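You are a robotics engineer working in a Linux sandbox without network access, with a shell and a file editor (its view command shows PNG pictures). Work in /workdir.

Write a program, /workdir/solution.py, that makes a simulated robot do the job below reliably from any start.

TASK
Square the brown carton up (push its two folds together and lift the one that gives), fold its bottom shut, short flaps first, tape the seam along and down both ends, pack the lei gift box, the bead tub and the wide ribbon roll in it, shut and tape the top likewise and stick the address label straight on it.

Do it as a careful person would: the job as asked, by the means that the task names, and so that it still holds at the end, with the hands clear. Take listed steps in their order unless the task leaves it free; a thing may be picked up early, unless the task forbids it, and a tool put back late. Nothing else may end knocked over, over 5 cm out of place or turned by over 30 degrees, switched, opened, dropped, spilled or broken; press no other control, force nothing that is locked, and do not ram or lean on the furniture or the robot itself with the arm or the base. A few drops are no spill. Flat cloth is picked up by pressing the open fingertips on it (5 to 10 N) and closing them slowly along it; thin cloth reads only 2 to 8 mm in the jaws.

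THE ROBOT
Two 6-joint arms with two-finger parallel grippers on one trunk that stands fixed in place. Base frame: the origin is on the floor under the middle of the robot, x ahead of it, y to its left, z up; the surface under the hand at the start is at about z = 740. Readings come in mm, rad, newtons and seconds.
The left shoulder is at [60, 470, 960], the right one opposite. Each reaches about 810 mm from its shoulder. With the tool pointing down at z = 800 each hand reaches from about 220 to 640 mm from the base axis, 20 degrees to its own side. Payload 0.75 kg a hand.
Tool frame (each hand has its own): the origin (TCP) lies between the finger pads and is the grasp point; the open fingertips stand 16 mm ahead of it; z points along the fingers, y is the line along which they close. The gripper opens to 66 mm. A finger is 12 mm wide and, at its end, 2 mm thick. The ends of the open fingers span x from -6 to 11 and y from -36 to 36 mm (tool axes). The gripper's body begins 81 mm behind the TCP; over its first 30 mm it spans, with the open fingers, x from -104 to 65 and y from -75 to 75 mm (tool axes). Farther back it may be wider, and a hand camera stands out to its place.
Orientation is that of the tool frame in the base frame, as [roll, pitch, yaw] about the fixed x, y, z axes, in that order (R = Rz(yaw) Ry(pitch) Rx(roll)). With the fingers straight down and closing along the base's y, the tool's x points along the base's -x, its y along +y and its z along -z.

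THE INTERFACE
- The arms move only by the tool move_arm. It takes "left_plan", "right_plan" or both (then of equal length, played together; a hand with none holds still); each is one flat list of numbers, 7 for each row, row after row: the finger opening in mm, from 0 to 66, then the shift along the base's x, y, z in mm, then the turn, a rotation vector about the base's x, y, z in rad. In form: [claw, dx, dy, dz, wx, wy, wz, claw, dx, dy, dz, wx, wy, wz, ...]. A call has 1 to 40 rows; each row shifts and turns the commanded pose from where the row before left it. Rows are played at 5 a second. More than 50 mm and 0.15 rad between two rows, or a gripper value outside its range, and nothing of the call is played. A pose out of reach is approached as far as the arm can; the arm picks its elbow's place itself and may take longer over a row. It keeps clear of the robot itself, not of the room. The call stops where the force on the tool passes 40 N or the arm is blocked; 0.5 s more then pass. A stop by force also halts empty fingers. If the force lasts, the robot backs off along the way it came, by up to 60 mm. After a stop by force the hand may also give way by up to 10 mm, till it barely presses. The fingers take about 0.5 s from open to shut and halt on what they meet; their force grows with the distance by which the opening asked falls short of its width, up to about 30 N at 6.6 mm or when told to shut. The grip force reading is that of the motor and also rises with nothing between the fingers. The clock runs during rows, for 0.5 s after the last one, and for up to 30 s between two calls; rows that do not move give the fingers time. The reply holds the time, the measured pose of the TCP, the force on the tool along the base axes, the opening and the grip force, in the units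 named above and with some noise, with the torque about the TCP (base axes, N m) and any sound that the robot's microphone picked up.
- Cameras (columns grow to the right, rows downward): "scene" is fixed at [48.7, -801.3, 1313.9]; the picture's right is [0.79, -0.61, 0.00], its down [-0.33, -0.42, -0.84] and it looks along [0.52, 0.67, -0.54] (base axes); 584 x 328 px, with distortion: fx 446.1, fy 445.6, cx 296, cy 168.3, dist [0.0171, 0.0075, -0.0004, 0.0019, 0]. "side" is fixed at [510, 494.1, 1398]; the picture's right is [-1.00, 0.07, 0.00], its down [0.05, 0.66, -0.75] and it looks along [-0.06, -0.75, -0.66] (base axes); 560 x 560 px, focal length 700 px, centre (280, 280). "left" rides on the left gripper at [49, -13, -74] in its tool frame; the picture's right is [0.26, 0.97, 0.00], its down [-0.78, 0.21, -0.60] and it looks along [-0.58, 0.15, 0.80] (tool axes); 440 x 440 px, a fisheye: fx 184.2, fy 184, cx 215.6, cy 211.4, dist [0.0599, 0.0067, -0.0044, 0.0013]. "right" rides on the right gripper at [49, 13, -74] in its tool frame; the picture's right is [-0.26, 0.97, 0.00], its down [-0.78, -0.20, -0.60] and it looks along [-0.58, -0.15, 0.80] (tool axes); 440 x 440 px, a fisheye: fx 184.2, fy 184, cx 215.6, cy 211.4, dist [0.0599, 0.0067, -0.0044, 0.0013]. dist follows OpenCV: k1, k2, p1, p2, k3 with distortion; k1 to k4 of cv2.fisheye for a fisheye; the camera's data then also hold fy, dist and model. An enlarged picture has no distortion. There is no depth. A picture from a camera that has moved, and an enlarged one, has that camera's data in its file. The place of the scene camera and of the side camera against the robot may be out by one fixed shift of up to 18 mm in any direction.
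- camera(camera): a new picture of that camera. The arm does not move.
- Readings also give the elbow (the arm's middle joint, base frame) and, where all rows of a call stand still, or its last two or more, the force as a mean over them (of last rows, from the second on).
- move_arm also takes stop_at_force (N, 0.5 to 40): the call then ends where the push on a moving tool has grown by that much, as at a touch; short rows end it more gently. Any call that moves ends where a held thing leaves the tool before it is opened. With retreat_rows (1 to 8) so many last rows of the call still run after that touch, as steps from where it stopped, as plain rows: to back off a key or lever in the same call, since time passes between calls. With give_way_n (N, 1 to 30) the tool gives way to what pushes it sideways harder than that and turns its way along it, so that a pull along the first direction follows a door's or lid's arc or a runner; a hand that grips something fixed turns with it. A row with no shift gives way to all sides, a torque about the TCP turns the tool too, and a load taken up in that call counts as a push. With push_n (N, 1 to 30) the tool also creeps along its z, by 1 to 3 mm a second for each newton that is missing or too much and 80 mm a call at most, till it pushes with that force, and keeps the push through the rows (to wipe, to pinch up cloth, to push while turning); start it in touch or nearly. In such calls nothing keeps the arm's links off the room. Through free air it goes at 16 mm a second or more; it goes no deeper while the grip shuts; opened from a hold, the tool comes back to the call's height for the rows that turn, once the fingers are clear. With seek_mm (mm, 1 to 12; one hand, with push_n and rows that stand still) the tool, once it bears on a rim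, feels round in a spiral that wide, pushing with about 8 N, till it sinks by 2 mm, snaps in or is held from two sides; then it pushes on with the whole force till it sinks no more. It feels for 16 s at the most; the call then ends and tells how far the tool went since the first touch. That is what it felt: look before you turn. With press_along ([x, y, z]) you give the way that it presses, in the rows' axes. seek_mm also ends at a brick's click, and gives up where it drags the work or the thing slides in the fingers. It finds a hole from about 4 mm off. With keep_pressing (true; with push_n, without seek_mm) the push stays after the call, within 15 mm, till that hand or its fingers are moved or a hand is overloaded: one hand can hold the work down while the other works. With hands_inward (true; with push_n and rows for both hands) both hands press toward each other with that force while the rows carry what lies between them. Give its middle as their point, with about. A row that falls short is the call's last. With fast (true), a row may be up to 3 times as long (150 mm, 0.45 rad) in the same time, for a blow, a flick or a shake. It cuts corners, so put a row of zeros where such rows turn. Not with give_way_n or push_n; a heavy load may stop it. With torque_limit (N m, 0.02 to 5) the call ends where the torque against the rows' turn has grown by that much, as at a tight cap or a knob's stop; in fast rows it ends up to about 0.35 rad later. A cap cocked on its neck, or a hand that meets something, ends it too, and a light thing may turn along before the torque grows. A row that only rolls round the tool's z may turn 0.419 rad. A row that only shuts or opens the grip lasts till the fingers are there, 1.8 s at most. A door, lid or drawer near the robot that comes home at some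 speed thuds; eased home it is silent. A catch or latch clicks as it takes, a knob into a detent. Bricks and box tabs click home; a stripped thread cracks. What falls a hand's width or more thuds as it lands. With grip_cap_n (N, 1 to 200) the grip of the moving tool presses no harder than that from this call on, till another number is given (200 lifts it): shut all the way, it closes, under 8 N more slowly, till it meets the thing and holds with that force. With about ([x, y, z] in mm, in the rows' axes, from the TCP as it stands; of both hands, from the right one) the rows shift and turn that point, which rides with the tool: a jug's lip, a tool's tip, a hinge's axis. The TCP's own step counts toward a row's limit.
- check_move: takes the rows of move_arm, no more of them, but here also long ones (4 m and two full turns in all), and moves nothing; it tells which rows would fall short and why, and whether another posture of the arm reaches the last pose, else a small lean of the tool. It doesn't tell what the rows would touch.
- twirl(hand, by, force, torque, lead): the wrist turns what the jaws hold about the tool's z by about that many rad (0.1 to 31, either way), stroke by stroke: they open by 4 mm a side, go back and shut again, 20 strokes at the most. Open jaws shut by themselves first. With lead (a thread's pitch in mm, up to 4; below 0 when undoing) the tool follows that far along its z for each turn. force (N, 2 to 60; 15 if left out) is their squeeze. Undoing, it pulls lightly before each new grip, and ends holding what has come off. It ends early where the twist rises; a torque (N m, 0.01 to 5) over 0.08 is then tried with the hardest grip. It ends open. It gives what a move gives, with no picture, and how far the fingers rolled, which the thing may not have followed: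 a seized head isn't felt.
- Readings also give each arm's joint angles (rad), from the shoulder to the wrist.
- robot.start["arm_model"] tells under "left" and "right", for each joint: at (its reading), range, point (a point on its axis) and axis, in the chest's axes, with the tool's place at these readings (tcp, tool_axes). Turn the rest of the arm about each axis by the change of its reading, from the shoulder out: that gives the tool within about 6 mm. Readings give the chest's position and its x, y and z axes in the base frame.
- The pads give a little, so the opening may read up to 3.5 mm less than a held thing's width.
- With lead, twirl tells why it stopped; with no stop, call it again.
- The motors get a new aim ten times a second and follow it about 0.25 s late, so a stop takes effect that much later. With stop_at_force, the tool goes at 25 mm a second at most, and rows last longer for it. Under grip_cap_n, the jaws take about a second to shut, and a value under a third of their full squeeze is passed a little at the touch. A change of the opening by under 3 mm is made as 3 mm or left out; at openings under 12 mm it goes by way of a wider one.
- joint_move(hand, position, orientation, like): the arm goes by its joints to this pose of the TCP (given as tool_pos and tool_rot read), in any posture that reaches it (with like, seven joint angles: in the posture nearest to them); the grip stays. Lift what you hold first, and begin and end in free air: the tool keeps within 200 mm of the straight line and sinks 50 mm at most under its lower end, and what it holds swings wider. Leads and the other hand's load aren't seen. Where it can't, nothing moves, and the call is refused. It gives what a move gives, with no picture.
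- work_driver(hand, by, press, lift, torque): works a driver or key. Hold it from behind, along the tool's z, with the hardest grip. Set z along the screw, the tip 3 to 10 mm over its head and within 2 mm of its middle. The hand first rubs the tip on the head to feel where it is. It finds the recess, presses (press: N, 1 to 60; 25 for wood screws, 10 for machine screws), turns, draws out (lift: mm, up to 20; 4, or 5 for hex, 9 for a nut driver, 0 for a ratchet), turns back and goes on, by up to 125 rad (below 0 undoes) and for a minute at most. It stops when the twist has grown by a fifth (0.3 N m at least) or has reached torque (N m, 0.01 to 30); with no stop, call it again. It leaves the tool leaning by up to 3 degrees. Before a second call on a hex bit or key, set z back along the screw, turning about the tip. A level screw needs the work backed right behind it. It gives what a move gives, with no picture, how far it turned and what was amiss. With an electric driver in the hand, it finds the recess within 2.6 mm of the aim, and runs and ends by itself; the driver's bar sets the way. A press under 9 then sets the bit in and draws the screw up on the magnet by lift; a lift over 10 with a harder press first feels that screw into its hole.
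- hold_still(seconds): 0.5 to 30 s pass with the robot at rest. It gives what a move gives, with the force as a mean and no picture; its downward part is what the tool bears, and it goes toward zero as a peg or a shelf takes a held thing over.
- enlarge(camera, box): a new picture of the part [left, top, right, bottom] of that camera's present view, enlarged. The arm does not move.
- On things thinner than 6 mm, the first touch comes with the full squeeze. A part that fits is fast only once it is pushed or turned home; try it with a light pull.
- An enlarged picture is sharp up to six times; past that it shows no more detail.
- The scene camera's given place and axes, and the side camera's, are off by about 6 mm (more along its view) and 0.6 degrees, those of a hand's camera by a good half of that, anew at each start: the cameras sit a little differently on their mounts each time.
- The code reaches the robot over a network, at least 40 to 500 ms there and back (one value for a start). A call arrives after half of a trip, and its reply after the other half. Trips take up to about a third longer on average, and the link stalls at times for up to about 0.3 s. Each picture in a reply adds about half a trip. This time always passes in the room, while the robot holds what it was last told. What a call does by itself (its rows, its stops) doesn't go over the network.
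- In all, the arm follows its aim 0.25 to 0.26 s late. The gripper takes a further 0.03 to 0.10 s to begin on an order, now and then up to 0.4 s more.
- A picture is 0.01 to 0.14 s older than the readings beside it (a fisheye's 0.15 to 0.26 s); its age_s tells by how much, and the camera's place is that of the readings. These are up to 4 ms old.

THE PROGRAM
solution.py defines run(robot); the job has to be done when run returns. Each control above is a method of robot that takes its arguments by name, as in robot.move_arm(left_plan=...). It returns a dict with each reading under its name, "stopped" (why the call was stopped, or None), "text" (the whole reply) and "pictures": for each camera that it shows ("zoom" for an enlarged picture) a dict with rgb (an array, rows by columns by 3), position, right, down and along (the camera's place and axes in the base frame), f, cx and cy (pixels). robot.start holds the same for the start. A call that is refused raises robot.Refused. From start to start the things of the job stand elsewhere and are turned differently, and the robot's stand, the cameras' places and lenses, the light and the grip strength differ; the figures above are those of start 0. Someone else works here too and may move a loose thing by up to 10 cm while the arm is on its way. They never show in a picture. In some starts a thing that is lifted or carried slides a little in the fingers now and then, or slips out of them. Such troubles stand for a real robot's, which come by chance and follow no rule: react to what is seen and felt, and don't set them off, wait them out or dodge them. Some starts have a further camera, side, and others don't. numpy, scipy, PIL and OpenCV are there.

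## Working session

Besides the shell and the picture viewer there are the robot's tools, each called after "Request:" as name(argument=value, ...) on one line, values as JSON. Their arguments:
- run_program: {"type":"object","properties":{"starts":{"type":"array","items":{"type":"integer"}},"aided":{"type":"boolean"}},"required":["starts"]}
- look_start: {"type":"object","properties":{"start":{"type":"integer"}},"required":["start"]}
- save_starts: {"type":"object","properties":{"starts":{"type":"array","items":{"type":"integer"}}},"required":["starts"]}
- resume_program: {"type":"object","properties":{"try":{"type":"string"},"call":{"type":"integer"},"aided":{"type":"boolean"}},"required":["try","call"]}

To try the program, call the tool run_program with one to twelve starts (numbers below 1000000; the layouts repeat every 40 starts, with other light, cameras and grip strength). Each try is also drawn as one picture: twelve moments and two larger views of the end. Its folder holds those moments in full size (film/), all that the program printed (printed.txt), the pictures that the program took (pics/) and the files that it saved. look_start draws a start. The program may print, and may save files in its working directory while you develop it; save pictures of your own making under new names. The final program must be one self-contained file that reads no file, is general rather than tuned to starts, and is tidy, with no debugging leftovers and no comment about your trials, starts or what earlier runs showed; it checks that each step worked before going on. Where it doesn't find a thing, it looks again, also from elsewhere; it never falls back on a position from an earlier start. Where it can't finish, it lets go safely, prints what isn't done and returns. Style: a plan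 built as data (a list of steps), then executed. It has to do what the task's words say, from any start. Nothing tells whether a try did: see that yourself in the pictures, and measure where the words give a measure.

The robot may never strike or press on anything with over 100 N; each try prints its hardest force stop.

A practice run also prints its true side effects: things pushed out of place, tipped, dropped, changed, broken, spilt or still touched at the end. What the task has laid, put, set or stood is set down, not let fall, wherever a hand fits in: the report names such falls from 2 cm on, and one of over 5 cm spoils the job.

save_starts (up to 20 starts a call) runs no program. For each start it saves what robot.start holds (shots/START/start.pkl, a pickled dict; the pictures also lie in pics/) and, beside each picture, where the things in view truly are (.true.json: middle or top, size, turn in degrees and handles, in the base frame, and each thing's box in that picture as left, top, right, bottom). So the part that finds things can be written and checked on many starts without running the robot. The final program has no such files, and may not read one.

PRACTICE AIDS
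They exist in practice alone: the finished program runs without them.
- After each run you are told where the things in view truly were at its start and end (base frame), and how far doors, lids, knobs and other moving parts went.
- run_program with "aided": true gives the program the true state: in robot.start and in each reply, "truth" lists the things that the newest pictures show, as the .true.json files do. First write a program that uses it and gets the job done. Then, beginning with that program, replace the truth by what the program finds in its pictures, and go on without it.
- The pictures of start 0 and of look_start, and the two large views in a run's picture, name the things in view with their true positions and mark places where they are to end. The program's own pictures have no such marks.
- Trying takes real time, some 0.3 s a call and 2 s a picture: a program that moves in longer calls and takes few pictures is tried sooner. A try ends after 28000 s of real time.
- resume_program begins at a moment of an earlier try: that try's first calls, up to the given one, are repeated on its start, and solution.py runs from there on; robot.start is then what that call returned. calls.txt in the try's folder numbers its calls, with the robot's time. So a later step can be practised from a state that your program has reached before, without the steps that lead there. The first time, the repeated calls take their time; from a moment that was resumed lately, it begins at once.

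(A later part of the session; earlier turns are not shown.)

```bash
cd /workdir && sed -n 1,460p src/f_job.py
```

```text
from e_eyes import *
from functools import partial

# ---------------------------------------------------------------- the job

TIP = vec(2, 0, 16)                       # the middle of the fingers' ends, in the tool frame
NAIL = vec(7, 0, 16)                      # their corner on the camera's side
GRIPPING = 40                             # fingertips that lean farther than this slide on card
GAPING, PIN_MOMENT = 20, 1150             # how far it stays open once prised; what holds it down then (N mm)
KEPT, OVERBENT = 0.6, 154                 # a flap keeps this part of the angle that it was bent to
WORK_SPOTS = grid(range(340, 441, 10), range(-320, -139, 10), range(-74, -40, 3))   # x, y, yaw for taping
WORK_SPOT, WORK_LEEWAY = (390, -190, -53), (80, 80, 16)
TURNING_SPOTS = grid(range(340, 501, 20), range(-350, -99, 25), range(-110, -49, 10))
SHORT_FLAP, LONG_FLAP = {"left": 3, "right": 1}, {"left": 2, "right": 0}
# Where the goods go in the carton: all in its middle, where the short flaps pass them when they are creased.
PACKED = {"gift box": Frame((0, 0, -29.5), rot_z(90)), "ribbon roll": Frame((0, 31, 9.5), rot_z(90)),
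          "bead tub": Frame((0, -29, 12.5), rot_z(90))}


# The roller's strokes: along the carton, up it, the handle's slant, and the push in these two directions.
# It goes round the corners unpressed, since the soft arm would slip off them.
WALL_RUN, TOP_RUN, FREE = END + ROLLER_RADIUS, TOP + ROLLER_RADIUS, (0, 0)
TAPE_START = [
    [(WALL_RUN + 14, TOP - 40, -58, FREE)],
    [(WALL_RUN, TOP - 40, -58, FREE), (WALL_RUN, TOP - 40, -58, (-6, 0))],
    [(WALL_RUN, TOP - 23, -58, (-6, 1))],
    [(WALL_RUN, TOP - 8, -58, (-6, 0))],
    [(WALL_RUN + 2, TOP - 4, -58, FREE), (WALL_RUN + 1, TOP_RUN + 8, -50, (0, 1))],
    [(END - 20, TOP_RUN + 8, -30, (-1, 0))],
    [(END - 20, TOP_RUN, -20, (-1, -8))],
    [(60, TOP_RUN, -5, (-1, -8))],
    [(30, TOP_RUN, 0, (-1, -8))]]
TAPE_TOP = [
    [(-20, TOP_RUN, 5, (-1.5, -8))],
    [(-65, TOP_RUN, 10, (-1.5, -8))],
    [(-END + 10, TOP_RUN, 12, (-1.5, -8))],
    [(-END + 6, TOP_RUN + 6, 20, (-1, 1)), (-WALL_RUN - 8, TOP_RUN + 3, 64, (-2, 1))],
    [(-WALL_RUN - 8, TOP - 12, 70, (-1, 0))]]
TAPE_END = [
    [(-WALL_RUN, TOP - 12, 70, (6, 0))],
    [(-WALL_RUN, TOP - 48, 66, (6, -3))],
    [(-WALL_RUN - 6, TOP - 48, 65, FREE)]]
TAPE_OFF = [(-WALL_RUN - 75, TOP - 20, 32, FREE)]
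# Where the left hand may hold meanwhile: its opening, and its places across the carton.
TAPE_RUN = [(66, 0, TAPE_START), (0, (52, 58), TAPE_TOP), (0, (0, 15, 30), TAPE_END)]

LABELLED = Frame((0, 33, TOP))   # where the label goes: lengthwise on the far half of the top
LABEL_FREE = 100                 # how much of it stands out of the fingers


def touching(at, R, way, grip=0):
    """The tool pose whose foremost fingertip edge along a way lies on the surface through a point."""
    reach = np.abs(way @ R) @ vec(5, 2 + grip / 2, 0)
    return placed(TIP, at - np.multiply.outer(reach, way), R)


def moved(aim, shift, grip=None):
    """The same aim at another place, with no push."""
    return Aim(aim.pose.shifted(shift), aim.grip if grip is None else grip, carton=aim.carton, flip=aim.flip)


def backed(aim, distance):
    return moved(aim, aim.pose.way(0, 0, -distance))


def countering(hold, aim):
    """A hold that takes up its share of the other hand's push."""
    return replace(hold, push=hold.push - aim.push * (0.6, 0.6, 0))


def each(paths, pick):
    return {hand: pick(path) for hand, path in paths.items()}


def corner(carton):
    """A lying carton's near left corner on the table, with x along its near edge and z up."""
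    return carton.wall(0) @ Frame((-WALLS[0][0] / 2, -CARD / 2, WALLS[0][1] / 2 + FLAP), rot_x(-90))


def standing(carton, x, y, yaw, turn=0):
    """A carton set down elsewhere, turned about its length."""
    return carton.set_down(Frame((x, y, 0), rot_z(yaw - carton.pose.yaw) @ carton.pose.R @ rot_x(turn)))


def quarter(carton):
    """The carton's next turn: first its near end, the bottom, goes up; once that is shut, it goes back and on down."""
    return 90 if carton.upper == SHUT else -90


def folded(carton, flaps, angle):
    return replace(carton, upper=tuple(angle if i in flaps else old for i, old in enumerate(carton.upper)))


def pinching(carton, i, x, tilt, roll, reach=32):
    """The aim that has the open fingers round a flap."""
    return Aim(carton.flap(i) @ placed(TIP, points(x, 0, reach), lean(180, tilt, roll)), 40, carton=carton)


def on_flap(carton, i, stages, grip, place, heading, last_heading, tilt, last_tilt, roll):
    """Aims on a flap's outer face, or with forces below zero on its inner one.

    Each stage gives the flap's angle, the distance from its crease, the force and the gap.
    """
    aims, side = [], np.sign(sum(stage[2] for stage in stages))
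    for angle, reach, force, gap in stages:
        flap, part = carton.flap(i, angle), np.clip(abs(angle) / 60 - 0.5, 0, 1)
        R = lean(bearing(side * carton.wall(i).R[:, 1]) + heading + part * (last_heading - heading),
                 tilt + part * (last_tilt - tilt), roll)
        at = flap(0, -side * (CARD / 2 + gap), reach) + carton.pose.way(place, 0, 0)
        aims.append(Aim(touching(at, R, side * flap.R[:, 1], grip), grip, force * flap.R[:, 1], folded(carton, [i], angle)))
    return aims


class Job:
    def __init__(self, robot):
        self.arms = Arms(robot)
        self.room = Room(self.arms)
        self.eyes = Eyes(self.arms, self.room)
        self.put_back = None   # sets down again what a hand has picked up

    @property
    def carton(self):
        return self.room.carton

    def on_table(self, at):
        """How far places lie inside the table's edge."""
        return self.eyes.poses["table"].inverse()(at)[..., 0]

    def clearances(self, carton):
        """How far a carton is from the other things, and how far inside the table's edge."""
        edges = np.concatenate([outlines(block)[2] for block in carton.blocks()])
        others = self.room.blocks(without=("table", "carton"))
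        return vec(min(block.distance(edges).min() for block in others), self.on_table(edges).min())

    def keep_free(self, carton, gap=12, overhang=35):
        self.room.allow(min(self.clearances(carton) + (-gap, overhang)), "carton")

    def approach(self, **aims):
        """Bring the hands up to the carton, and make sure that it is still there."""
        self.room.travel(**aims)
        self.arms.settle(*aims)
        right = self.arms["right"]
        tape = posed(right.pose @ self.gun_in_hand, SHAPES["gun"].bulk[:1]) if right.load else ()
        seen, quality = self.eyes.see_carton(self.eyes.snap(*aims), self.carton, True, tape)
        ends = [carton.wall(0)((-110, 110), 0, 0) for carton in (seen, self.carton)]
        if quality < 0.6 or length(ends[0] - ends[1]).max() > 22:
            raise Trouble("the carton is not where it was")

    def check_flaps(self, flaps, low, high=120):
        self.eyes.find_carton()
        if not all(low < self.carton.upper[i] < high for i in flaps):
            raise Trouble("a flap has not stayed folded")

    def pinch(self, hand, force=200):
        if not 1.2 < self.arms.squeeze(hand, force) < 9:
            raise Trouble("the flap is not in the fingers")

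    def let_go(self, **aims):
        """Ease the hands' pushes and part the fingers, so that they drag nothing along, and draw them back."""
        paths = {}
        for hand, aim in aims.items():
            arm = self.arms[hand]
            eased = Aim(arm.pose.shifted(-5 * unit(arm.aim.push - 0.1 * UP)), arm.aim.grip)
            paths[hand] = [eased] + [moved(each, 0, max(each.grip, 12)) for each in [eased] * 3 + [aim]]
        self.arms.move(**paths, speed=80)

    def park(self, *hands):
        self.room.travel(**{hand: PARKED[hand] for hand in hands})

    def recover(self):
        """Take the hands off whatever they touch, and set down what they still hold."""
        self.arms.rest(0.5)
        for hand, arm in reversed(self.arms.arm.items()):
            if arm.width < arm.holds - 8:
                arm.empty()
                self.put_back = None
            here = Aim(arm.pose, max(arm.aim.grip, 30 * (arm.width > 1.2 and not arm.holds)))
            with suppress(Trouble):
                self.arms.move(**{hand: [here, here, moved(here, 30 * UP - here.pose.way(0, 0, 55))]}, speed=60)
        if self.put_back:
            self.park(*(hand for hand in HANDS if not self.arms[hand].holds))
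            self.put_back()

    def survey(self):
        self.eyes.survey()
        self.gun_home = self.eyes.poses["gun"]

    # ------------------------------------------------------------ moving the carton over the table

    def stages_to(self, goal):
        """The carton on its way to a goal; it first draws aside where it would brush something."""
        needed = min(self.clearances(self.carton)[0], 5)
        for aside in (0, 15, 30):
            first = self.carton.pose.shifted((0, -aside, 0))
            stages = [replace(self.carton, pose=first.toward(goal.pose, part)) for part in np.linspace(0, 1, 7)]
            if all(self.clearances(stage)[0] >= needed for stage in stages[1:-1]):
                return [self.carton] * (aside > 0) + stages[::3]
        raise Trouble("the carton has no room")

    def drag_plan(self, goal):
        def path(along, across, heading, tilt):
            pose = touching(points(along, across, height), lean(heading, tilt), -UP)
            aims = [Aim(corner(carton) @ pose, 50, -9 * UP, carton) if flat
                    else Aim(Frame(carton.pose.p, rot_z(carton.pose.yaw)) @ pose, 30, -7 * UP, carton) for carton in stages]
            return [moved(aims[0], 50 * UP)] + aims + [moved(aims[-1], 50 * UP)]

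        stages, flat, both = self.stages_to(goal), goal.angle < 9, abs(goal.pose.yaw - self.carton.pose.yaw) > 0.01
        if flat:
            height, left, right = 8, ((28, 60), (35, 80, 130)), (205 if both else 180, 126)
        else:
            behind = 30 * unit(self.carton.pose.p - goal.pose.p + 1e-6) @ rot_z(goal.pose.yaw)[:, 1]
            height, left, right = TOP if goal.pose.R[2, 2] > 0.5 else SIDE, ((-85, -65), behind), (80 * both, behind)
        paths, options = {}, grid(*left, range(-15, 76, 15), (0, 12, 24, 36))
        if both:
            paths["left"] = self.room.choose("left", path, options, options.T @ (1, -1, 0, 3) / 300, [], flips=[1])
        options = grid(*right, range(90, 181, 15), (0, 10, 20))
        paths["right"] = self.room.choose("right", path, options, options.T @ (0, 0, -1, 3) / 300,
                                          paths.get("left", []), flips=[1])
        return paths

    def drag(self, goal):
        """Press the flat or shut carton and draw it over the table; it takes both hands to turn it."""
        def drawing(path):
            pull = 0.39 * length(path[1].push) * unit(path[-2].pose.p - path[1].pose.p + 1e-6)
            return [replace(aim, push=aim.push + pull) for aim in path[1:-1]]

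        paths = self.drag_plan(goal)
        self.approach(**each(paths, lambda path: path[0]))
        self.arms.move(**each(paths, lambda path: [moved(path[1], 4 * UP), path[1]]), speed=40)
        self.arms.move(**each(paths, drawing), speed=50, turn=15, wait=2)
        self.let_go(**each(paths, lambda path: path[-1]))
        self.room.carton = goal

    def slide_plan(self, goal):
        def path(reach, *hold):
            first, *_, last = aims = [pinching(carton, i, *hold, reach) for carton in stages]
            return [backed(first, 65)] + aims + [backed(last, 65)]

        stages = self.stages_to(goal)
        if goal.pose.R[2, 2] < 0.5:
            i, options = 1, grid((44, 50, 56), (-40, -20, 0), range(40, 61, 5), (0, 180))
        elif goal.upper[0] > 25:
            i, options = 2, grid((48, 56), (-85, -92), range(-75, -44, 10), (0, 180))
        else:
            i, options = 0, grid(32, 0, range(0, 26, 5), (0, 180))
        return self.room.choose("right", path, options, options[0] / 20, [])

    def slide(self, goal):
        """Pinch a flap of the squared carton and draw it over the table."""
        over, *way, away = self.slide_plan(goal)
        self.park("left")
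        self.approach(right=over)
        self.arms.move(right=way[0], speed=70)
        self.pinch("right", 15)
        self.arms.move(right=[moved(aim, 3 * UP, 0) for aim in way], speed=60, turn=25)
        self.arms.settle("right", within=3)
        self.arms.move(right=[moved(way[-1], 0, 0)] + way[-1:] * 3 + [away])
        self.room.carton = goal

    def bring(self, spots, then, best=None, leeway=(300, 300, 80)):
        """Draw the carton to a spot where then(carton) finds room: near the best one, or else near where it is."""
        def plan(x, y, yaw, moving):
            carton = standing(self.carton, x, y, yaw)
            if moving:
                self.keep_free(carton, *(0, 90) if flat else (12, 35))
            self.room.least = Room.SAFE if moving else Room.BARE
            then(carton)
            self.room.least = Room.BARE
            if moving:
                (self.drag_plan if pressing else self.slide_plan)(carton)

        flat = self.carton.angle < 9
        pressing = flat or self.carton.upper == SHUT
        for attempt in range(5):
            here = vec(*self.carton.pose.p[:2], self.carton.pose.yaw)
            choices = np.c_[[*here, 0], np.r_[spots, np.ones_like(spots[:1])]]
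            cost = choices[3] * (length((choices[:3].T - (best or here)) / leeway) + (0.6 if flat else 2) + attempt)
            *spot, moving = self.room.best_spot(plan, choices, cost, 150 if flat else 45)
            if not moving:
                return
            (self.drag if pressing else self.slide)(standing(self.carton, *spot))
            self.eyes.find_carton()
        raise Trouble("the carton does not slide")

    def ready(self, *plans):
        """Look at the standing carton, see to it that it is where some plans work, and give the first of them."""
        self.eyes.find_carton()
        self.bring(WORK_SPOTS, lambda carton: [plan(carton) for plan in plans[::-1]], WORK_SPOT, WORK_LEEWAY)
        return plans[0](self.carton)

    # ------------------------------------------------------------ squaring the carton

    def pin_plan(self, carton):
        """How the left hand pins the lowest flap, which stands out a little from the one on it,
        and how the right holds the flat carton till then."""
        def pin(along, slant, across, up, forward=0, down=0):
            pose = placed(NAIL, points(along, across, up), aimed(points(slant, 0.48, -1), (0, 1, 0)))
            return Aim(frame @ pose, 0, frame.way(0, forward, -down), carton)

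        def on_top(heading, tilt):
            return [Aim(frame @ touching(vec(200, 160, 11), lean(heading, tilt), -UP), 60, -10 * UP, carton)]

        room, frame, options = self.room, corner(carton), grid((95, 80, 65), (0.25, 0.4, 0.55, 0.68))
        room.allow(self.on_table(frame(80, -13, 0)) - 14, "left hand")
        left = room.choose("left", lambda *o: [pin(*o, 5, 4), pin(*o, -13, 4)], options, options[1] - options[0] / 50,
                           [], flips=[1])
        along, slant = room.chosen
        hold, = room.choose("right", on_top, grid((150, 180), (0, 15)), 0, left, flips=[1])
        return partial(pin, along, slant), PIN_MOMENT / along, hold

    def inside_plan(self, carton):
        """How the left hand reaches into the carton, once it gapes, to hold its lower wall down."""
        def path(along, *way):
            aims = [Aim(corner(carton) @ touching(points(along, across, up), lean(*way), -UP), 0, carton=carton)
                    for across, up in ((-28, 200), (-26, 90), (-18, 10), (12, 7), (12, 3), (15, 3))]
            return aims + [replace(aims[4], carton=carton.opened(angle)) for angle in range(30, 131, 20)]

        options = grid((110, 95, 80, 65), range(50, 91, 10), (44, 48, 52), range(-30, 51, 10))
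        *way_in, on = self.room.choose("left", path, options, abs(options[3]) / 60 - options[0] / 30, [], flips=[1])[:5]
        return way_in + [replace(on, push=-PIN_MOMENT / self.room.chosen[0] * UP)]

    def lift_plan(self, carton):
        """How the right hand's lower finger gets under the wall that rises."""
        def lift(heading, tilt, roll, angle, reach, up=0, push=(-2, 0, 0)):
            at = vec(217, 22, 4 + up) + rot_y(-angle) @ (reach, 0, -3)
            return Aim(frame @ placed(points(0, -np.sign(roll) * 25, TIP[2]), at, lean(heading, tilt, roll)), 50, frame.way(push))

        frame, options = corner(carton), grid(range(160, 221, 10), (53, 56), (90, -90))
        self.room.choose("right", lambda *o: [lift(*o, *stage) for stage in ((0, 180), (45, 140), (90, 133), (130, 133))],
                         options, abs(options.T - (180, 56, 90)) @ (0.015, 0.1, 0.002), [], ("carton",), [1])
        return partial(lift, *self.room.chosen)

    def squaring_plan(self, carton):
        self.keep_free(carton.opened(130), 0, 99)
        inside = self.on_table(corner(carton)((356, 389), 22, 0))
        self.room.allow(max(inside.min(), -inside.max()) - 12, "right hand")
        for plan in (self.pin_plan, self.lift_plan):
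            plan(carton)
        self.inside_plan(carton.opened(GAPING))

    def prise(self):
        """Pin the carton's lower layer, and lift its right fold till the creases give."""
        arms, carton = self.arms, self.carton
        (pin, force, hold), lift = self.pin_plan(carton), self.lift_plan(carton)
        nail = lambda: corner(carton).inverse()(arms["left"].pose(NAIL))
        self.approach(left=pin(-13, 55), right=moved(hold, 55 * UP))
        arms.move(left=pin(-13, 12), right=moved(hold, 9 * UP), speed=80)
        arms.move(left=pin(-13, 0, down=3), right=hold, speed=20)
        table, rise = nail()[2], 5
        level = arms["right"].pose.p[2] - hold.pose.p[2] - 2
        for _ in range(5):
            arms.move(left=pin(-13, table + rise), speed=20)
            arms.settle("left", within=1)
            arms.move(left=pin(5, table + rise, 1.5), speed=15)
            arms.move(left=pin(nail()[1], table, 1.5, 4), speed=15)
            _, across, up = nail()
            note("pin", table, level, rise, across, up - table)
            if 1.2 < up - table < 5 and across < 9:
                break
            rise += 2 if up - table <= 1.2 else -2
            arms.move(left=pin(across - 5, up + 4), speed=20)
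        else:
            raise Trouble("the fingertips find no hold on the carton's lower layer")
        arms.move(left=Aim(push=corner(carton).way(0, 1, -force)), right=moved(hold, 60 * UP))
        level -= 4 * (self.on_table(corner(carton)(356, 22, 0)) < 0)
        self.room.travel(right=lift(0, 172, 50, 0 * UP))
        arms.move(right=lift(0, 172, level + 9, 0 * UP), speed=60)
        arms.move(right=[lift(0, 170, level, (-1.5, 0, -1.5)), lift(0, 142, level, (-1.5, 0, -0.5))], speed=15)
        arms.move(right=[lift(angle, 138, level) for angle in range(5, 66, 5)], speed=30, wait=30)
        note("see")
        arms.move(right=[lift(angle, 140, level, 0 * UP) for angle in range(60, 9, -10)], speed=60)
        self.let_go(left=pin(-30, 50), right=lift(10, 185, 25, 0 * UP))
        self.room.carton = carton.opened(GAPING)

    def overbend(self):
        """Hold the lower wall down from inside, and push the folds so far past square that they spring back to it."""
        arms, carton = self.arms, self.carton
        left, lift, first = self.inside_plan(carton), self.lift_plan(carton), max(carton.angle - 9, 2)
        self.approach(left=left[1], right=lift(first, 185, 15, 0 * UP))
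        arms.move(left=left[2:4], right=lift(first, 175, 0, 0 * UP), speed=50)
        arms.move(left=left[-1], speed=20)
        arms.move(right=[lift(angle, 133) for angle in np.linspace(first, 130, 16)], speed=55)
        note("see")
        arms.rest(12)
        arms.move(right=[lift(angle, 133, 0, 0 * UP) for angle in range(120, 49, -10)] + [lift(50, 185, 0, 0 * UP)],
                  speed=70)
        self.let_go(left=left[2])
        arms.move(left=[moved(aim, 0, 25) for aim in left[1::-1]], speed=100)
        note("see")
        self.room.carton = carton.opened(85)

    def square(self):
        self.eyes.find_carton()
        if self.carton.angle < 9:
            places = range(380, 521, 5), range(-360, -119, 10)
            self.bring(grid(*places, self.carton.pose.yaw), lambda carton: self.room.allow(
                710 - length(corner(carton)(28, 35, 0) - SHOULDER["left"]), "left arm"))
            self.bring(grid(*places, range(-118, -81, 4)), self.squaring_plan)
            self.prise()
            self.eyes.find_carton()
        if 9 <= self.carton.angle < 70:
            self.overbend()
            self.eyes.find_carton()
        if self.carton.angle < 70:
            raise Trouble("the carton has not opened")

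    # ------------------------------------------------------------ turning the carton

    def carry_plan(self, start, x, y, yaw, rough=False):
        grip, goal, stages = 56, vec(x, y, start.pose.yaw + wrap(yaw - start.pose.yaw), quarter(start)), [start]
        for stage in np.linspace((*start.pose.p[:2], start.pose.yaw, 0), goal, 3 if rough else 9):
            carton = standing(replace(start, angle=90), *stage)
            stages.append(replace(carton, pose=carton.pose.shifted(22 * UP)))
        stages.append(carton)
        for carton in stages[:1:-1]:
            self.keep_free(carton, *(12, 35) if carton is stages[-1] else (5, 99))

        def path(hand, across, along, roll, tip):
            def on(carton, off=0, force=0):
                inward = carton.pose.way(1 if hand == "left" else -1, 0, 0)
                at = carton.wall(SHORT_FLAP[hand])(0, -CARD / 2, 0) + carton.pose.way(0, across, along) - off * inward
                R = aimed(inward, carton.pose.R[:, 2]) @ rot_z(roll) @ rot_y(tip)
                return Aim(touching(at, R, inward), grip, force * inward, carton)
            return [on(start, 28)] + [on(carton, 0, 9) for carton in stages] + [on(stages[-1], 28)]

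        options = grid((-40, -20, 0, 20, 40), range(-20, 21, 10), range(0, 360, 30), (-9, 0, 9))
        across, along, roll, tip = options
        spread = np.abs([np.sin(np.radians(roll)), np.cos(np.radians(roll))]) * grip / 2
        fits = (abs(across) + spread[0] < 64) & (abs(along) + spread[1] <= 29)
        if abs(start.angle - 90) > 9:
            fits &= spread[0] < 1
        paths, cost = {}, abs(across) / 400 + abs(along) / 100 + abs(tip) / 120
        for hand in HANDS:
            paths[hand] = self.room.choose(hand, partial(path, hand), options[:, fits], cost[fits], [])
            fits &= (across == self.room.chosen[0]) & (along == self.room.chosen[1])
        return paths

    def carry(self, spots, cost, then):
        """Clamp the carton's ends, give it a quarter turn, and set it down where then(carton) finds room."""
        def plan(*spot):
            then(standing(replace(self.carton, angle=90), *spot, quarter(self.carton)))
            self.room.least = Room.BARE
            self.carry_plan(self.carton, *spot, rough=True)

        paths = self.carry_plan(self.carton, *self.room.best_spot(plan, spots, cost))
        self.approach(**each(paths, lambda path: path[0]))
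        self.arms.move(**each(paths, lambda path: [moved(path[1], 0), path[1]]), speed=30, wait=1)
        self.arms.move(**each(paths, lambda path: path[2:-2]), speed=80, turn=30)
        note("see")
        self.arms.move(**each(paths, lambda path: [path[-2], moved(path[-2], 0), path[-1]]), speed=35)
        carton = paths["left"][-1].carton
        self.room.carton = carton.renamed() if carton.pose.R[2, 2] < -0.5 else carton

    def turning_plan(self, carton):
        self.carry_plan(carton, *carton.pose.p[:2], carton.pose.yaw, rough=True)

    def stand_on_end(self):
        self.eyes.find_carton()
        if self.carton.pose.R[2, 2] < 0.5:
            self.bring(TURNING_SPOTS, self.turning_plan)
```

```bash
cd /workdir && sed -n 460,920p src/f_job.py
```

```text
            self.bring(TURNING_SPOTS, self.turning_plan)
            self.carry(WORK_SPOTS, length((WORK_SPOTS.T - WORK_SPOT) / WORK_LEEWAY), self.short_flaps_plan)
            self.eyes.find_carton()

    def turn_over(self):
        for _ in range(2):
            self.eyes.find_carton()
            if self.carton.upper == SHUT:
                self.bring(TURNING_SPOTS, self.turning_plan)
                cost = length((TURNING_SPOTS.T - (*self.carton.pose.p[:2], self.carton.pose.yaw)) / (250, 250, 80))
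                self.carry(TURNING_SPOTS, cost, lambda carton: carton.upper == SHUT and self.turning_plan(carton))
        self.eyes.find_carton()

    # ------------------------------------------------------------ folding the flaps

    def short_flaps_plan(self, carton):
        """How the hands push the short flaps in together, their level pads keeping the limp tube square,
        and how each then straddles an end wall and pinches its flap so far down that it springs back to level."""
        def straddling(i, tilt, roll):
            R, aims = lean(bearing(carton.wall(i).R[:, 1]), tilt, roll), []
            for angle, grip, force in ((23, 66, 0), (55, 66, 0), (80, 66, 3), (105, 66, 5), (128, 56, 5), (OVERBENT, 25, 3)):
                at = carton.flap(i, angle)(0, -CARD / 2, 43)
                aims.append(Aim(placed(points(TIP[0], np.sign(roll) * grip / 2, TIP[2]), at, R), grip, -force * UP,
                                folded(carton, [i], angle + 6)))
            return aims

        stages = [(0, 52, 0, 18), (0, 52, 0, 0)] + [(a, 52, min(4, a / 8), 0) for a in np.linspace(14, 82, 6)]
        options, choose = grid(0, 0, 0, (92, 86, 80, 74), (80, 72, 64), (0, 180)), self.room.choose
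        return [{hand: choose(hand, partial(on_flap, carton, i, stages, 56), options, abs(options[3] - 86) / 60, [])
                 for hand, i in SHORT_FLAP.items()},
                {hand: choose(hand, partial(straddling, i), grid((24, 27, 30), (-90, 90)), 0, [])
                 for hand, i in SHORT_FLAP.items()}]

    def fold_short_flaps(self):
        arms = self.arms
        for step, (speed, rows, rest) in enumerate([(45, 15, 48), (35, 30, 92)]):
            paths = self.ready(self.short_flaps_plan)[step]
            if min(self.carton.upper[1::2]) > rest - 12:
                continue
            self.approach(**each(paths, lambda path: path[0]))
            arms.move(**each(paths, lambda path: path[1:5]), speed=speed)
            note("lag", *[length(arm.pose(TIP) - arm.aim.pose(TIP)) for arm in arms.arm.values()])
            if step == 0 and max(length(arm.pose(TIP) - arm.aim.pose(TIP)) for arm in arms.arm.values()) > 26:
                self.let_go(**each(paths, lambda path: path[0]))
                self.spread_flaps(min(self.carton.upper[2] / KEPT, -22))
                raise Trouble("the short flaps were caught on a long one")
            arms.move(**each(paths, lambda path: path[5:]), speed=speed, wait=rows)
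            note("see")
            arms.move(**each(paths, lambda path: [moved(aim, 0) for aim in path[-2::-1]]), speed=60)
            self.room.carton = folded(self.carton, (1, 3), rest)
        self.check_flaps((1, 3), 80)

    def bending_plan(self, hand, angle, carton, beside=()):
        """How a hand pinches its long flap, bends it to an angle, and lets it spring back."""
        def path(reach, *hold):
            first, *bent, last = (pinching(folded(carton, [i], each), i, *hold, reach)
                                  for each in (*np.linspace(carton.upper[i], angle, 8), KEPT * angle))
            return [backed(first, 65), first] + [replace(aim, grip=10) for aim in bent] + [last, backed(last, 70)]

        i = LONG_FLAP[hand]
        if hand == "right":
            options = grid(36, -10, range(0, 26, 5), (0, 180))
        else:
            options = grid((52, 58), (60, 70, 80), range(25, 86 if carton.upper[3] > 60 else 46, 5), (0, 180))
        return self.room.choose(hand, path, options, options[2] / 100, list(beside))

    def bend(self, **paths):
        arms = self.arms
        self.park(*(hand for hand in HANDS if hand not in paths))
        self.approach(**each(paths, lambda path: path[0]))
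        arms.move(**each(paths, lambda path: path[1]), speed=70)
        for hand in paths:
            self.pinch(hand)
        arms.move(**each(paths, lambda path: [replace(aim, grip=0, push=-5 * UP) for aim in path[1:-2]]),
                  speed=40, turn=25, wait=20)
        note("see")
        arms.move(**each(paths, lambda path: [moved(path[-2], 0, 0)] + path[-2:-1] * 4 + path[-1:]), speed=80)

    def spreading_plan(self, angle, carton):
        right = self.bending_plan("right", -24, carton)
        return dict(right=right, left=self.bending_plan("left", angle, carton, right))

    def spread_flaps(self, angle):
        """Bend the near long flap out a little and the far one by an angle, so that their twists on the carton cancel."""
        self.bend(**self.ready(partial(self.spreading_plan, angle)))
        self.room.carton = folded(folded(self.carton, [0], -12), [2], KEPT * angle)
        self.check_flaps([2], -90, KEPT * angle + 14)

    def fold_far_flap(self):
        """The far long flap is pinched, since a push would slide or tip the carton."""
        self.bend(left=self.ready(partial(self.bending_plan, "left", 72), self.near_flap_plan, self.taping_plan))
        self.room.carton = folded(self.carton, [2], KEPT * 72)
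        self.check_flaps([2], 30)

    def near_flap_plan(self, carton):
        choose, first = self.room.choose, min(carton.upper[0], 20)
        stages = [(40, 50, 0, 18)] + [(a, 50, (a - 40) / 10, 0) for a in range(40, 91, 10)] + [(90, 50, 18, 0)]
        options = grid(-45, range(0, 76, 15), (45, 60, 75), (30, GRIPPING), (30, 35, GRIPPING), range(0, 360, 20))
        left = choose("left", partial(on_flap, carton, 2, stages, 0), options, (options[1] + options[4]) / 300, [])
        stages = [(first, *stage) for stage in ((40, 0, 20), (5, 0, 1), (10, 0, 6), (64, 0, 6), (64, 1, 0))]
        stages += [(a, 64 - a / 6, 3.5, 0) for a in np.linspace(first + 15, 90, 6)]
        options = grid((-45, -30), 0, 0, range(20, 80, 10), range(0, 70, 10), 0)
        return left, choose("right", partial(on_flap, left[-1].carton, 0, stages, 60), options, options[0] / 200, left[-1:])

    def fold_near_flap(self):
        """The right hand backs the carton while the left presses the far flap shut, and then folds the near one."""
        arms, (left, (over, backing, *right)) = self.arms, self.ready(self.near_flap_plan, self.taping_plan)
        self.approach(left=left[0], right=over)
        arms.move(right=backing, speed=45)
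        arms.move(left=left[1:], right=[replace(backing, push=-aim.push * (1, 1, 0)) for aim in left[1:]], speed=45)
        note("lag", length(arms["left"].pose(TIP) - left[-1].pose(TIP)))
        if length(arms["left"].pose(TIP) - left[-1].pose(TIP)) > 24:
            raise Trouble("the far flap has not shut")
        arms.move(right=right, left=[replace(left[-1], push=left[-1].push - aim.push * (1, 1, 0)) for aim in right],
                  speed=45, wait=20)
        note("see")
        self.let_go(left=moved(left[-1], self.carton.pose.way(-20, 5, 80)),
                    right=moved(right[-1], self.carton.pose.way(0, -15, 75)))
        self.room.carton = folded(self.carton, (0, 2), 52)
        self.check_flaps([0], 30)

    # ------------------------------------------------------------ packing

    def holding(self, item, at, heading, tilt, offset, roll, carton=None):
        """Aims over and round an item that stands at a place, with its length along a heading."""
        grasp = placed(vec(2, 0, 6), points(offset, 0, item.size[2] / 2 - 12), lean(0, tilt, roll))
        aim = Aim(Frame(at, rot_z(heading)) @ grasp, 66, carton=carton)
        return [moved(aim, 60 * UP), aim]

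    def transfer_plan(self, hand, name, item, goal, tilts, offsets, carton=None):
        """The heading, tilt, offset and roll with which a hand can take an item and set it at a goal."""
        def path(heading, *hold):
            return (self.holding(item, item.pose.p, heading, *hold, carton)
                    + self.holding(item, goal.p, goal.yaw, *hold, carton))

        options = grid(item.pose.yaw + np.arange(0, 360, 15 if item.round else 180), tilts, offsets, (0, 180))
        self.room.choose(hand, path, options, abs(options[1]) / 200 + abs(options[2]) / 100, [], (name,), [1])
        return self.room.chosen

    def transfer(self, hand, name, goal, plan, height):
        """Take an item and let it down from a height to a goal."""
        room, arms, arm, (heading, *hold) = self.room, self.arms, self.arms[hand], plan

        def set_down(pose, height):
            place = self.holding(item, pose.p, pose.yaw, *hold)[1]
            room.travel(**{hand: moved(place, height * UP, 0)})
            arms.settle(hand)
            arms.move(**{hand: moved(place, 12 * UP, 0)}, speed=80)
            arms.settle(hand)
            arms.move(**{hand: moved(place, 0, 0)}, speed=30)
            note("see")
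            if arm.width < arm.holds - 8 or length(arm.pose.p - place.pose.p) > 12:
                raise Trouble(f"the {name} has not come to its place")
            arm.empty()
            self.put_back = None
            self.eyes.put(name, pose)
            arms.move(**{hand: [place] * 4 + [moved(place, height * UP)]})

        item = room.things[name][0]
        room.travel(**{hand: self.holding(item, item.pose.p, heading, *hold)[0]})
        item = replace(item, pose=self.eyes.confirm(name, hand))
        heading += 0 if item.round else wrap(item.pose.yaw - heading, 180)
        over, grasp = self.holding(item, item.pose.p, heading, *hold)
        arms.move(**{hand: moved(grasp, 30 * UP)}, speed=80)
        arms.settle(hand)
        arms.move(**{hand: grasp}, speed=50)
        if abs(arms.squeeze(hand, 8) - item.size[1]) > 6:
            arms.move(**{hand: [grasp] * 4 + [over]})
            raise Trouble(f"the {name} is not in the fingers")
        in_hand, reach = grasp.pose.inverse() @ item.pose, (item.size[0] - item.size[1]) / 2
        arm.cargo, arm.holds = np.array([(*in_hand(x, 0, 0), 28) for x in (-reach, 0, reach)]), item.size[1]
        self.put_back = partial(set_down, Frame(item.pose.p, rot_z(heading)), 60)
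        del room.things[name]
        arms.move(**{hand: moved(over, 0, 0)}, speed=80)
        set_down(goal, height)

    def packing_plan(self, name, item, carton):
        return self.transfer_plan("right", name, item, carton.pose @ PACKED[name], range(-24, 17, 4),
                                  0 if item.round else (0, 10, 20), carton)

    def passing_plan(self, name, carton):
        """Where the right hand cannot take an item: the spot where the left sets it down for it, and how."""
        room, item = self.room, self.room.things[name][0]
        with room.trying():
            self.packing_plan(name, item, carton)
            return None
        x, y, yaw = grid(range(280, 461, 20), range(-120, 101, 20), -60 if item.round else range(-180, -29, 15))
        spots = Frame(points(x, y, TABLE_Z + item.size[2] / 2), rot_z(yaw))
        reach = (item.size[0] - item.size[1]) / 2
        balls = np.stack([np.c_[spots(along, 0, 0), np.full(len(x), 30)] for along in (-reach, 0, reach)])
        free = np.minimum(distances(balls, room.blocks(carton, (name, "table"))), self.on_table(balls[..., :3]) - 30).min(0)
        far = np.max([length(spots.p - shoulder) for shoulder in SHOULDER.values()], 0)
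        merit = np.minimum(free, 60) - far - abs(yaw + 90) / 3
        for i in [i for i in np.argsort(-merit) if free[i] > 14 and far[i] < 660][:30:2]:
            with room.trying():
                spot = Frame(spots.p[i], spots.R[i])
                self.packing_plan(name, replace(item, pose=spot), carton)
                return spot, self.transfer_plan("left", name, item, spot, range(0, 31, 10), 0, carton)
        raise Trouble(f"there is no free place to pass the {name} on")

    def pack(self, name):
        if name not in self.room.things:
            self.eyes.seek(name, HANDS[int(self.eyes.poses[name].p[1] < 0)])
        if passing := self.ready(partial(self.passing_plan, name)):
            self.park("right")
            self.transfer("left", name, *passing, 60)
        plan = self.packing_plan(name, self.room.things[name][0], self.carton)
        self.park("left")
        self.transfer("right", name, self.carton.pose @ PACKED[name], plan, 172 - PACKED[name].p[2])
        seen = self.eyes.locate(self.eyes.snap("right"), name, self.eyes.poses[name])
        note("packed", seen)
        del self.room.things[name]

    # ------------------------------------------------------------ taping

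    def grip_gun(self, roll, force, *later):
        """Shut the right hand on the gun's handle; gives the tool's pose in the gun's axes."""
        def path(guns, turn):
            grasps = [Aim(gun @ Frame(GUN_GRIP, lean(turn, 0, roll)), 60) for gun in guns]
            return [moved(grasps[0], 65 * UP)] + grasps

        def plan(gun):
            turns = grid(range(-16, 17))
            return self.room.choose("right", partial(path, (gun, *later)), turns, abs(turns[0]) / 5, None, ("gun",), [1])

        if "gun" not in self.room.things:
            self.eyes.seek("gun", "right")
        self.room.travel(right=plan(self.eyes.poses["gun"])[0])
        grasp = plan(self.eyes.confirm("gun", "right"))[1]
        self.arms.move(right=moved(grasp, 40 * UP), speed=60)
        self.arms.settle("right")
        self.arms.move(right=grasp, speed=60)
        if abs(self.arms.squeeze("right", force) - HANDLE_WIDTH) > 6:
            raise Trouble("the gun's handle is not in the fingers")
        return self.eyes.poses["gun"].inverse() @ grasp.pose

    def release_gun(self, gun):
        here = Aim(self.arms["right"].aim.pose, 60)
        self.eyes.put("gun", gun)
        self.arms.move(right=[here] * 4 + [moved(here, 70 * UP)])

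    def shift_gun(self, goal):
        """Slide the gun over the table."""
        self.park("left")
        for _ in range(3):
            start = self.eyes.poses["gun"]
            if length(start.p - goal.p) < 12 and abs(wrap(start.yaw - goal.yaw)) < 10:
                return
            hold = self.grip_gun(0, 200, goal)
            self.arms.move(right=[Aim((gun @ hold).shifted(3 * UP), 0) for gun in (self.eyes.poses["gun"], goal)], speed=60)
            self.arms.settle("right", within=3)
            self.release_gun(goal)
            self.eyes.confirm("gun", "right")
        raise Trouble("the gun does not slide")

    def clear_gun(self):
        """Slide the gun to the right as far as there is room, so that a hand fits beside the carton."""
        home = self.gun_home
        for y in range(-680, int(home.p[1]) - 25, 20):
            goal = Frame((max(home.p[0], 420), y, home.p[2]))
            balls = np.c_[goal(GUN_BALLS[:, :3]), GUN_BALLS[:, 3]]
            if distances(balls, self.room.blocks(without=("gun", "table"))).min() > 30:
                return self.shift_gun(goal)

    def restore_gun(self):
        """Slide the gun back to its place, or as near to that as the carton lets it."""
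        for aside in range(0, 36, 5):
            goal = self.gun_home.shifted((0, -aside, 0))
            if distances(np.c_[goal(GUN_BALLS[:, :3]), GUN_BALLS[:, 3]], self.carton.blocks()).min() > 5:
                break
        self.shift_gun(goal)

    def take_gun(self):
        """Lift the gun with a light grip, so that it swivels nose down till its handle rests on the hand."""
        self.grip_gun(180, 12)
        grasp = moved(self.arms["right"].aim, 0, 0)
        self.put_back = partial(self.lay_gun_down, self.eyes.poses["gun"], grasp)
        del self.room.things["gun"]
        self.hold_gun(GUN_HELD)
        self.arms.move(right=moved(grasp, 190 * UP), speed=70, wait=2)
        self.arms.squeeze("right")
        self.gun_hanging = self.eyes.gun_in_hand(GUN_HELD)
        self.hold_gun(self.gun_hanging)

    def hold_gun(self, in_hand):
        right, self.gun_in_hand = self.arms["right"], in_hand
        right.contact, right.load, right.load_at = in_hand(ROLLER), GUN_WEIGHT, in_hand(GUN_ROLL)
        right.cargo, right.holds = np.column_stack([in_hand(GUN_BALLS[:, :3]), GUN_BALLS[:, 3]]), HANDLE_WIDTH

    def lay_gun_down(self, gun, grasp):
        """Let the gun down nose first, so that it swivels back to level in the fingers."""
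        self.room.travel(right=moved(grasp, 190 * UP))
        self.arms.move(right=moved(grasp, 30 * UP), speed=70)
        self.arms["right"].empty()
        self.put_back = None
        self.arms.move(right=grasp, speed=30)
        self.release_gun(gun)

    def stroke(self, carton, legs):
        """The aims that have the roller over the seam, with the handle slanting the way that it goes.
        The hand keeps its attitude if the gun swivels, since that only brings the roller to lie flat."""
        box, upright = carton.pose, np.array([[0, 1, 0], [0, 0, -1], [-1, 0, 0]]) @ self.gun_hanging.R.T
        return [Aim(box @ placed(self.gun_in_hand(ROLLER), (x, 0, z) + self.felt + self.lead, rot_y(-slant) @ upright), 0,
                    box.way(push[0], 0, push[1])) for x, z, slant, push in legs]

    def taping_plan(self, carton):
        """Make sure that the gun can run over a carton, and give the left hand's holds."""
        self.gun_hanging, self.felt, self.lead = GUN_HELD, np.zeros(3), np.zeros(3)
        self.hold_gun(GUN_HELD)
        try:
            aims = self.stroke(carton, [legs[-1] for legs in TAPE_START + TAPE_TOP + TAPE_END] + TAPE_OFF)
            self.room.choose("right", lambda _: aims, grid(0), 0, [], ("carton", "gun"), [1])
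            return [self.press_top(carton, *part) for part in TAPE_RUN]
        finally:
            self.arms["right"].empty()

    def roll(self, strokes, hold):
        """Follow strokes of the roller. What it misses along a push tells where the carton is; what it misses
        where it is free to go is made up for by aiming beyond. A stroke that has left the seam is made again."""
        def lifted(x, z, slant, push):
            return (*(x, z) - 6 * unit(push), slant, FREE)

        right, box = self.arms["right"], self.carton.pose.inverse()
        for stroke in strokes:
            x, z, _, push = end = stroke[-1]
            pressed = np.abs((push[0], 0, push[1])) > 4
            again = [lifted(*end), lifted(*self.rolled[:3], push), self.rolled, end] if pressed.any() else [end]
            for legs in [stroke] + [again] * 3:
                aims = self.stroke(self.carton, legs)
                self.arms.move(right=aims, left=[countering(hold, aim) for aim in aims], speed=55, turn=28, wait=1)
                self.hold_gun(self.eyes.gun_in_hand(self.gun_in_hand))
                miss = (x, 0, z) + self.felt - box(right.pose(right.contact))
                note("roll", vec(x, z), miss, self.lead, self.felt)
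                if length(right.contact - self.gun_hanging(ROLLER)) > 45:
                    raise Trouble("the gun has slid in the fingers")
                if length(miss * pressed) > 16:
                    raise Trouble("the roller is not on the carton")
                lag = box.way(right.aim.pose(right.contact) - right.pose(right.contact))
                self.lead = np.clip(self.lead + 0.7 * (lag - self.lead) * ~pressed, -14, 14)
                self.felt = self.felt - miss * pressed * (1, 0, 0.5)
                if abs(miss[1]) < 7 and (pressed.any() or length(miss) < 7):
                    break
            self.rolled = end

    def press_top(self, carton, grip, places, strokes):
        """Left-hand aims over and on the carton's top, as near its middle as the gun's strokes allow."""
        box, beside = carton.pose, self.stroke(carton, sum(strokes, []))

        def path(x, y, heading, tilt, roll):
            aim = Aim(touching(box(x, y, TOP), lean(box.yaw + heading, tilt, roll), -UP), grip, -18 * UP,
                      replace(carton, upper=SHUT))
            return [moved(aim, 65 * UP if grip else 38 * UP)] + [countering(aim, stroke) for stroke in beside]

        options = grid(range(-85, -24, 10), places, range(-20, 21, 10) if grip else range(-75, 1, 15),
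                       range(20, GRIPPING + 1, 10), range(0, 360, 180 if grip else 20))
        x, y, heading = options[:3]
        cost = abs(heading) * grip / 6600 + (y - x) / 100
        return self.room.choose("left", path, options, cost, [beside[0]] + beside)[:2]

    def tape(self):
        """Run tape up one end, along the seam and down the other, while the left hand holds the carton."""
        holds = self.ready(self.taping_plan)
        self.take_gun()
        self.room.travel(right=self.stroke(self.carton, [(WALL_RUN + 25, TOP - 34, -58, FREE)])[0])
        for (grip, _, strokes), (over, on) in zip(TAPE_RUN, holds):
            self.approach(left=over)
            self.arms.move(left=[replace(on, push=on.push * grip / 200), on], speed=50)
            self.room.carton = on.carton
            self.roll(strokes, on)
            note("see")
            self.let_go(left=over)
        self.park("left")
        self.arms.move(right=self.stroke(self.carton, TAPE_OFF), speed=55, turn=28)
        self.put_back()
        if not self.eyes.sees_tape():
            raise Trouble("the tape has a gap")

    # ------------------------------------------------------------ labelling

    def label_plan(self, carton):
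        """How the left hand takes the label by the end that stands out, and how it swings it down about its other end."""
        def pinch(frame, grip, way):
            return Aim(frame @ placed(TIP, vec(LABEL[0] / 2 - LABEL_FREE, 0, 0), lean(*way)), grip, carton=carton)

        def taking(*way):
            aims = [pinch(self.eyes.poses["label"] @ Frame((x, 0, z)), grip, way)
                    for x, z, grip in ((-45, 40, 66), (-40, 8, 26), (0, 0, 26))]
            return aims + [moved(aims[-1], (-110, 0, z), 0) for z in (50, 100)]

        def laying(tilt):
            droop = np.radians(84 - 0.7 * tilt)
            stages = [(LABEL_FREE * (1 - np.cos(part * droop)), LABEL_FREE * np.sin(part * droop) + gap, 0)
                      for part, gap in ((1, 40), (1, 10), (0.85, 0), (0.45, 0), (0, 7))]
            stages += [(0, 7, 10), (-12, 8, 10), (-40, 14, 10), (-70, 60, 10)]
            return [pinch(carton.pose @ LABELLED @ Frame(points(x, 0, z)), grip, (turn, tilt, roll)) for x, z, grip in stages]

        ways, tilts = grid(range(-35, 36, 5), range(55, 71, 3), (90, -90)), grid(range(43, 68, 3))
        take = self.room.choose("left", taking, ways, (abs(ways[0]) + abs(ways[1] - 64)) / 12, [], ("label",))
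        turn, _, roll = self.room.chosen
        return take, self.room.choose("left", laying, tilts, abs(tilts[0] - 64) / 12, [])

    def take_label(self):
        arms, left = self.arms, self.arms["left"]
        if left.holds:
            return
        self.room.travel(right=PARKED["right"], left=self.ready(self.label_plan)[0][0])
        self.eyes.confirm("label", "left")
        (over, before, pinch, *away), self.label_way = self.label_plan(self.carton)
        self.room.travel(left=over)
        for aim, speed in ((before, 80), (pinch, 40)):
            arms.move(left=aim, speed=speed)
            arms.settle("left")
        light = self.eyes.feeder_light()
        arms.squeeze("left")
        arms.move(left=away, speed=40)
        note("light", 100 * light, 100 * self.eyes.feeder_light())
        if self.eyes.feeder_light() > 0.85 * light:
            raise Trouble("the label is still on its backing")
        hanging = left.aim.pose(TIP) + self.eyes.poses["label"].way((35, 65), 0, (-15, -50))
        left.cargo, left.holds = np.c_[left.aim.pose.inverse()(hanging), (35, 35)], 0.1

    def lay_label(self):
        """Lay the label on free end first; the right hand holds it down while the left lets go."""
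        arms, way = self.arms, self.label_way
        if not arms["left"].holds:
            return
        self.room.travel(right=PARKED["right"], left=way[0])
        arms.move(left=way[1])
        arms.settle("left")
        arms.move(left=way[2:5], speed=30, wait=1)
        note("see")
        over, *pressing, off = self.dabbing_plan(0)
        self.room.travel(right=over)
        arms.move(right=pressing[:-1], speed=50)
        arms["left"].empty()
        arms.move(left=way[5:6] * 5 + way[6:], speed=30)
        arms.move(right=[pressing[-1], off], speed=50)

    def dabbing_plan(self, *places):
        def path(tilt, roll):
            aims = [Aim(self.carton.pose @ LABELLED @ touching(vec(x, 0, 0), lean(180, tilt, roll), -UP), 44, -6 * UP)
                    for x in places]
            dabs = [[moved(aim, 15 * UP), moved(aim, 0), aim, aim, aim, moved(aim, 15 * UP)] for aim in aims]
            return [moved(aims[0], 40 * UP), *sum(dabs, []), moved(aims[-1], 40 * UP)]

        return self.room.choose("right", path, grid((10, 20, 30), (0, 180)))

    def press_label(self):
        over, *dabs = self.dabbing_plan(45, 20, -22, -46)
        self.room.travel(right=over)
        self.arms.move(right=dabs, speed=50)
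        self.park("left")
        if not self.eyes.sees_label(self.carton.pose @ LABELLED):
            raise Trouble("the label does not lie straight")
```

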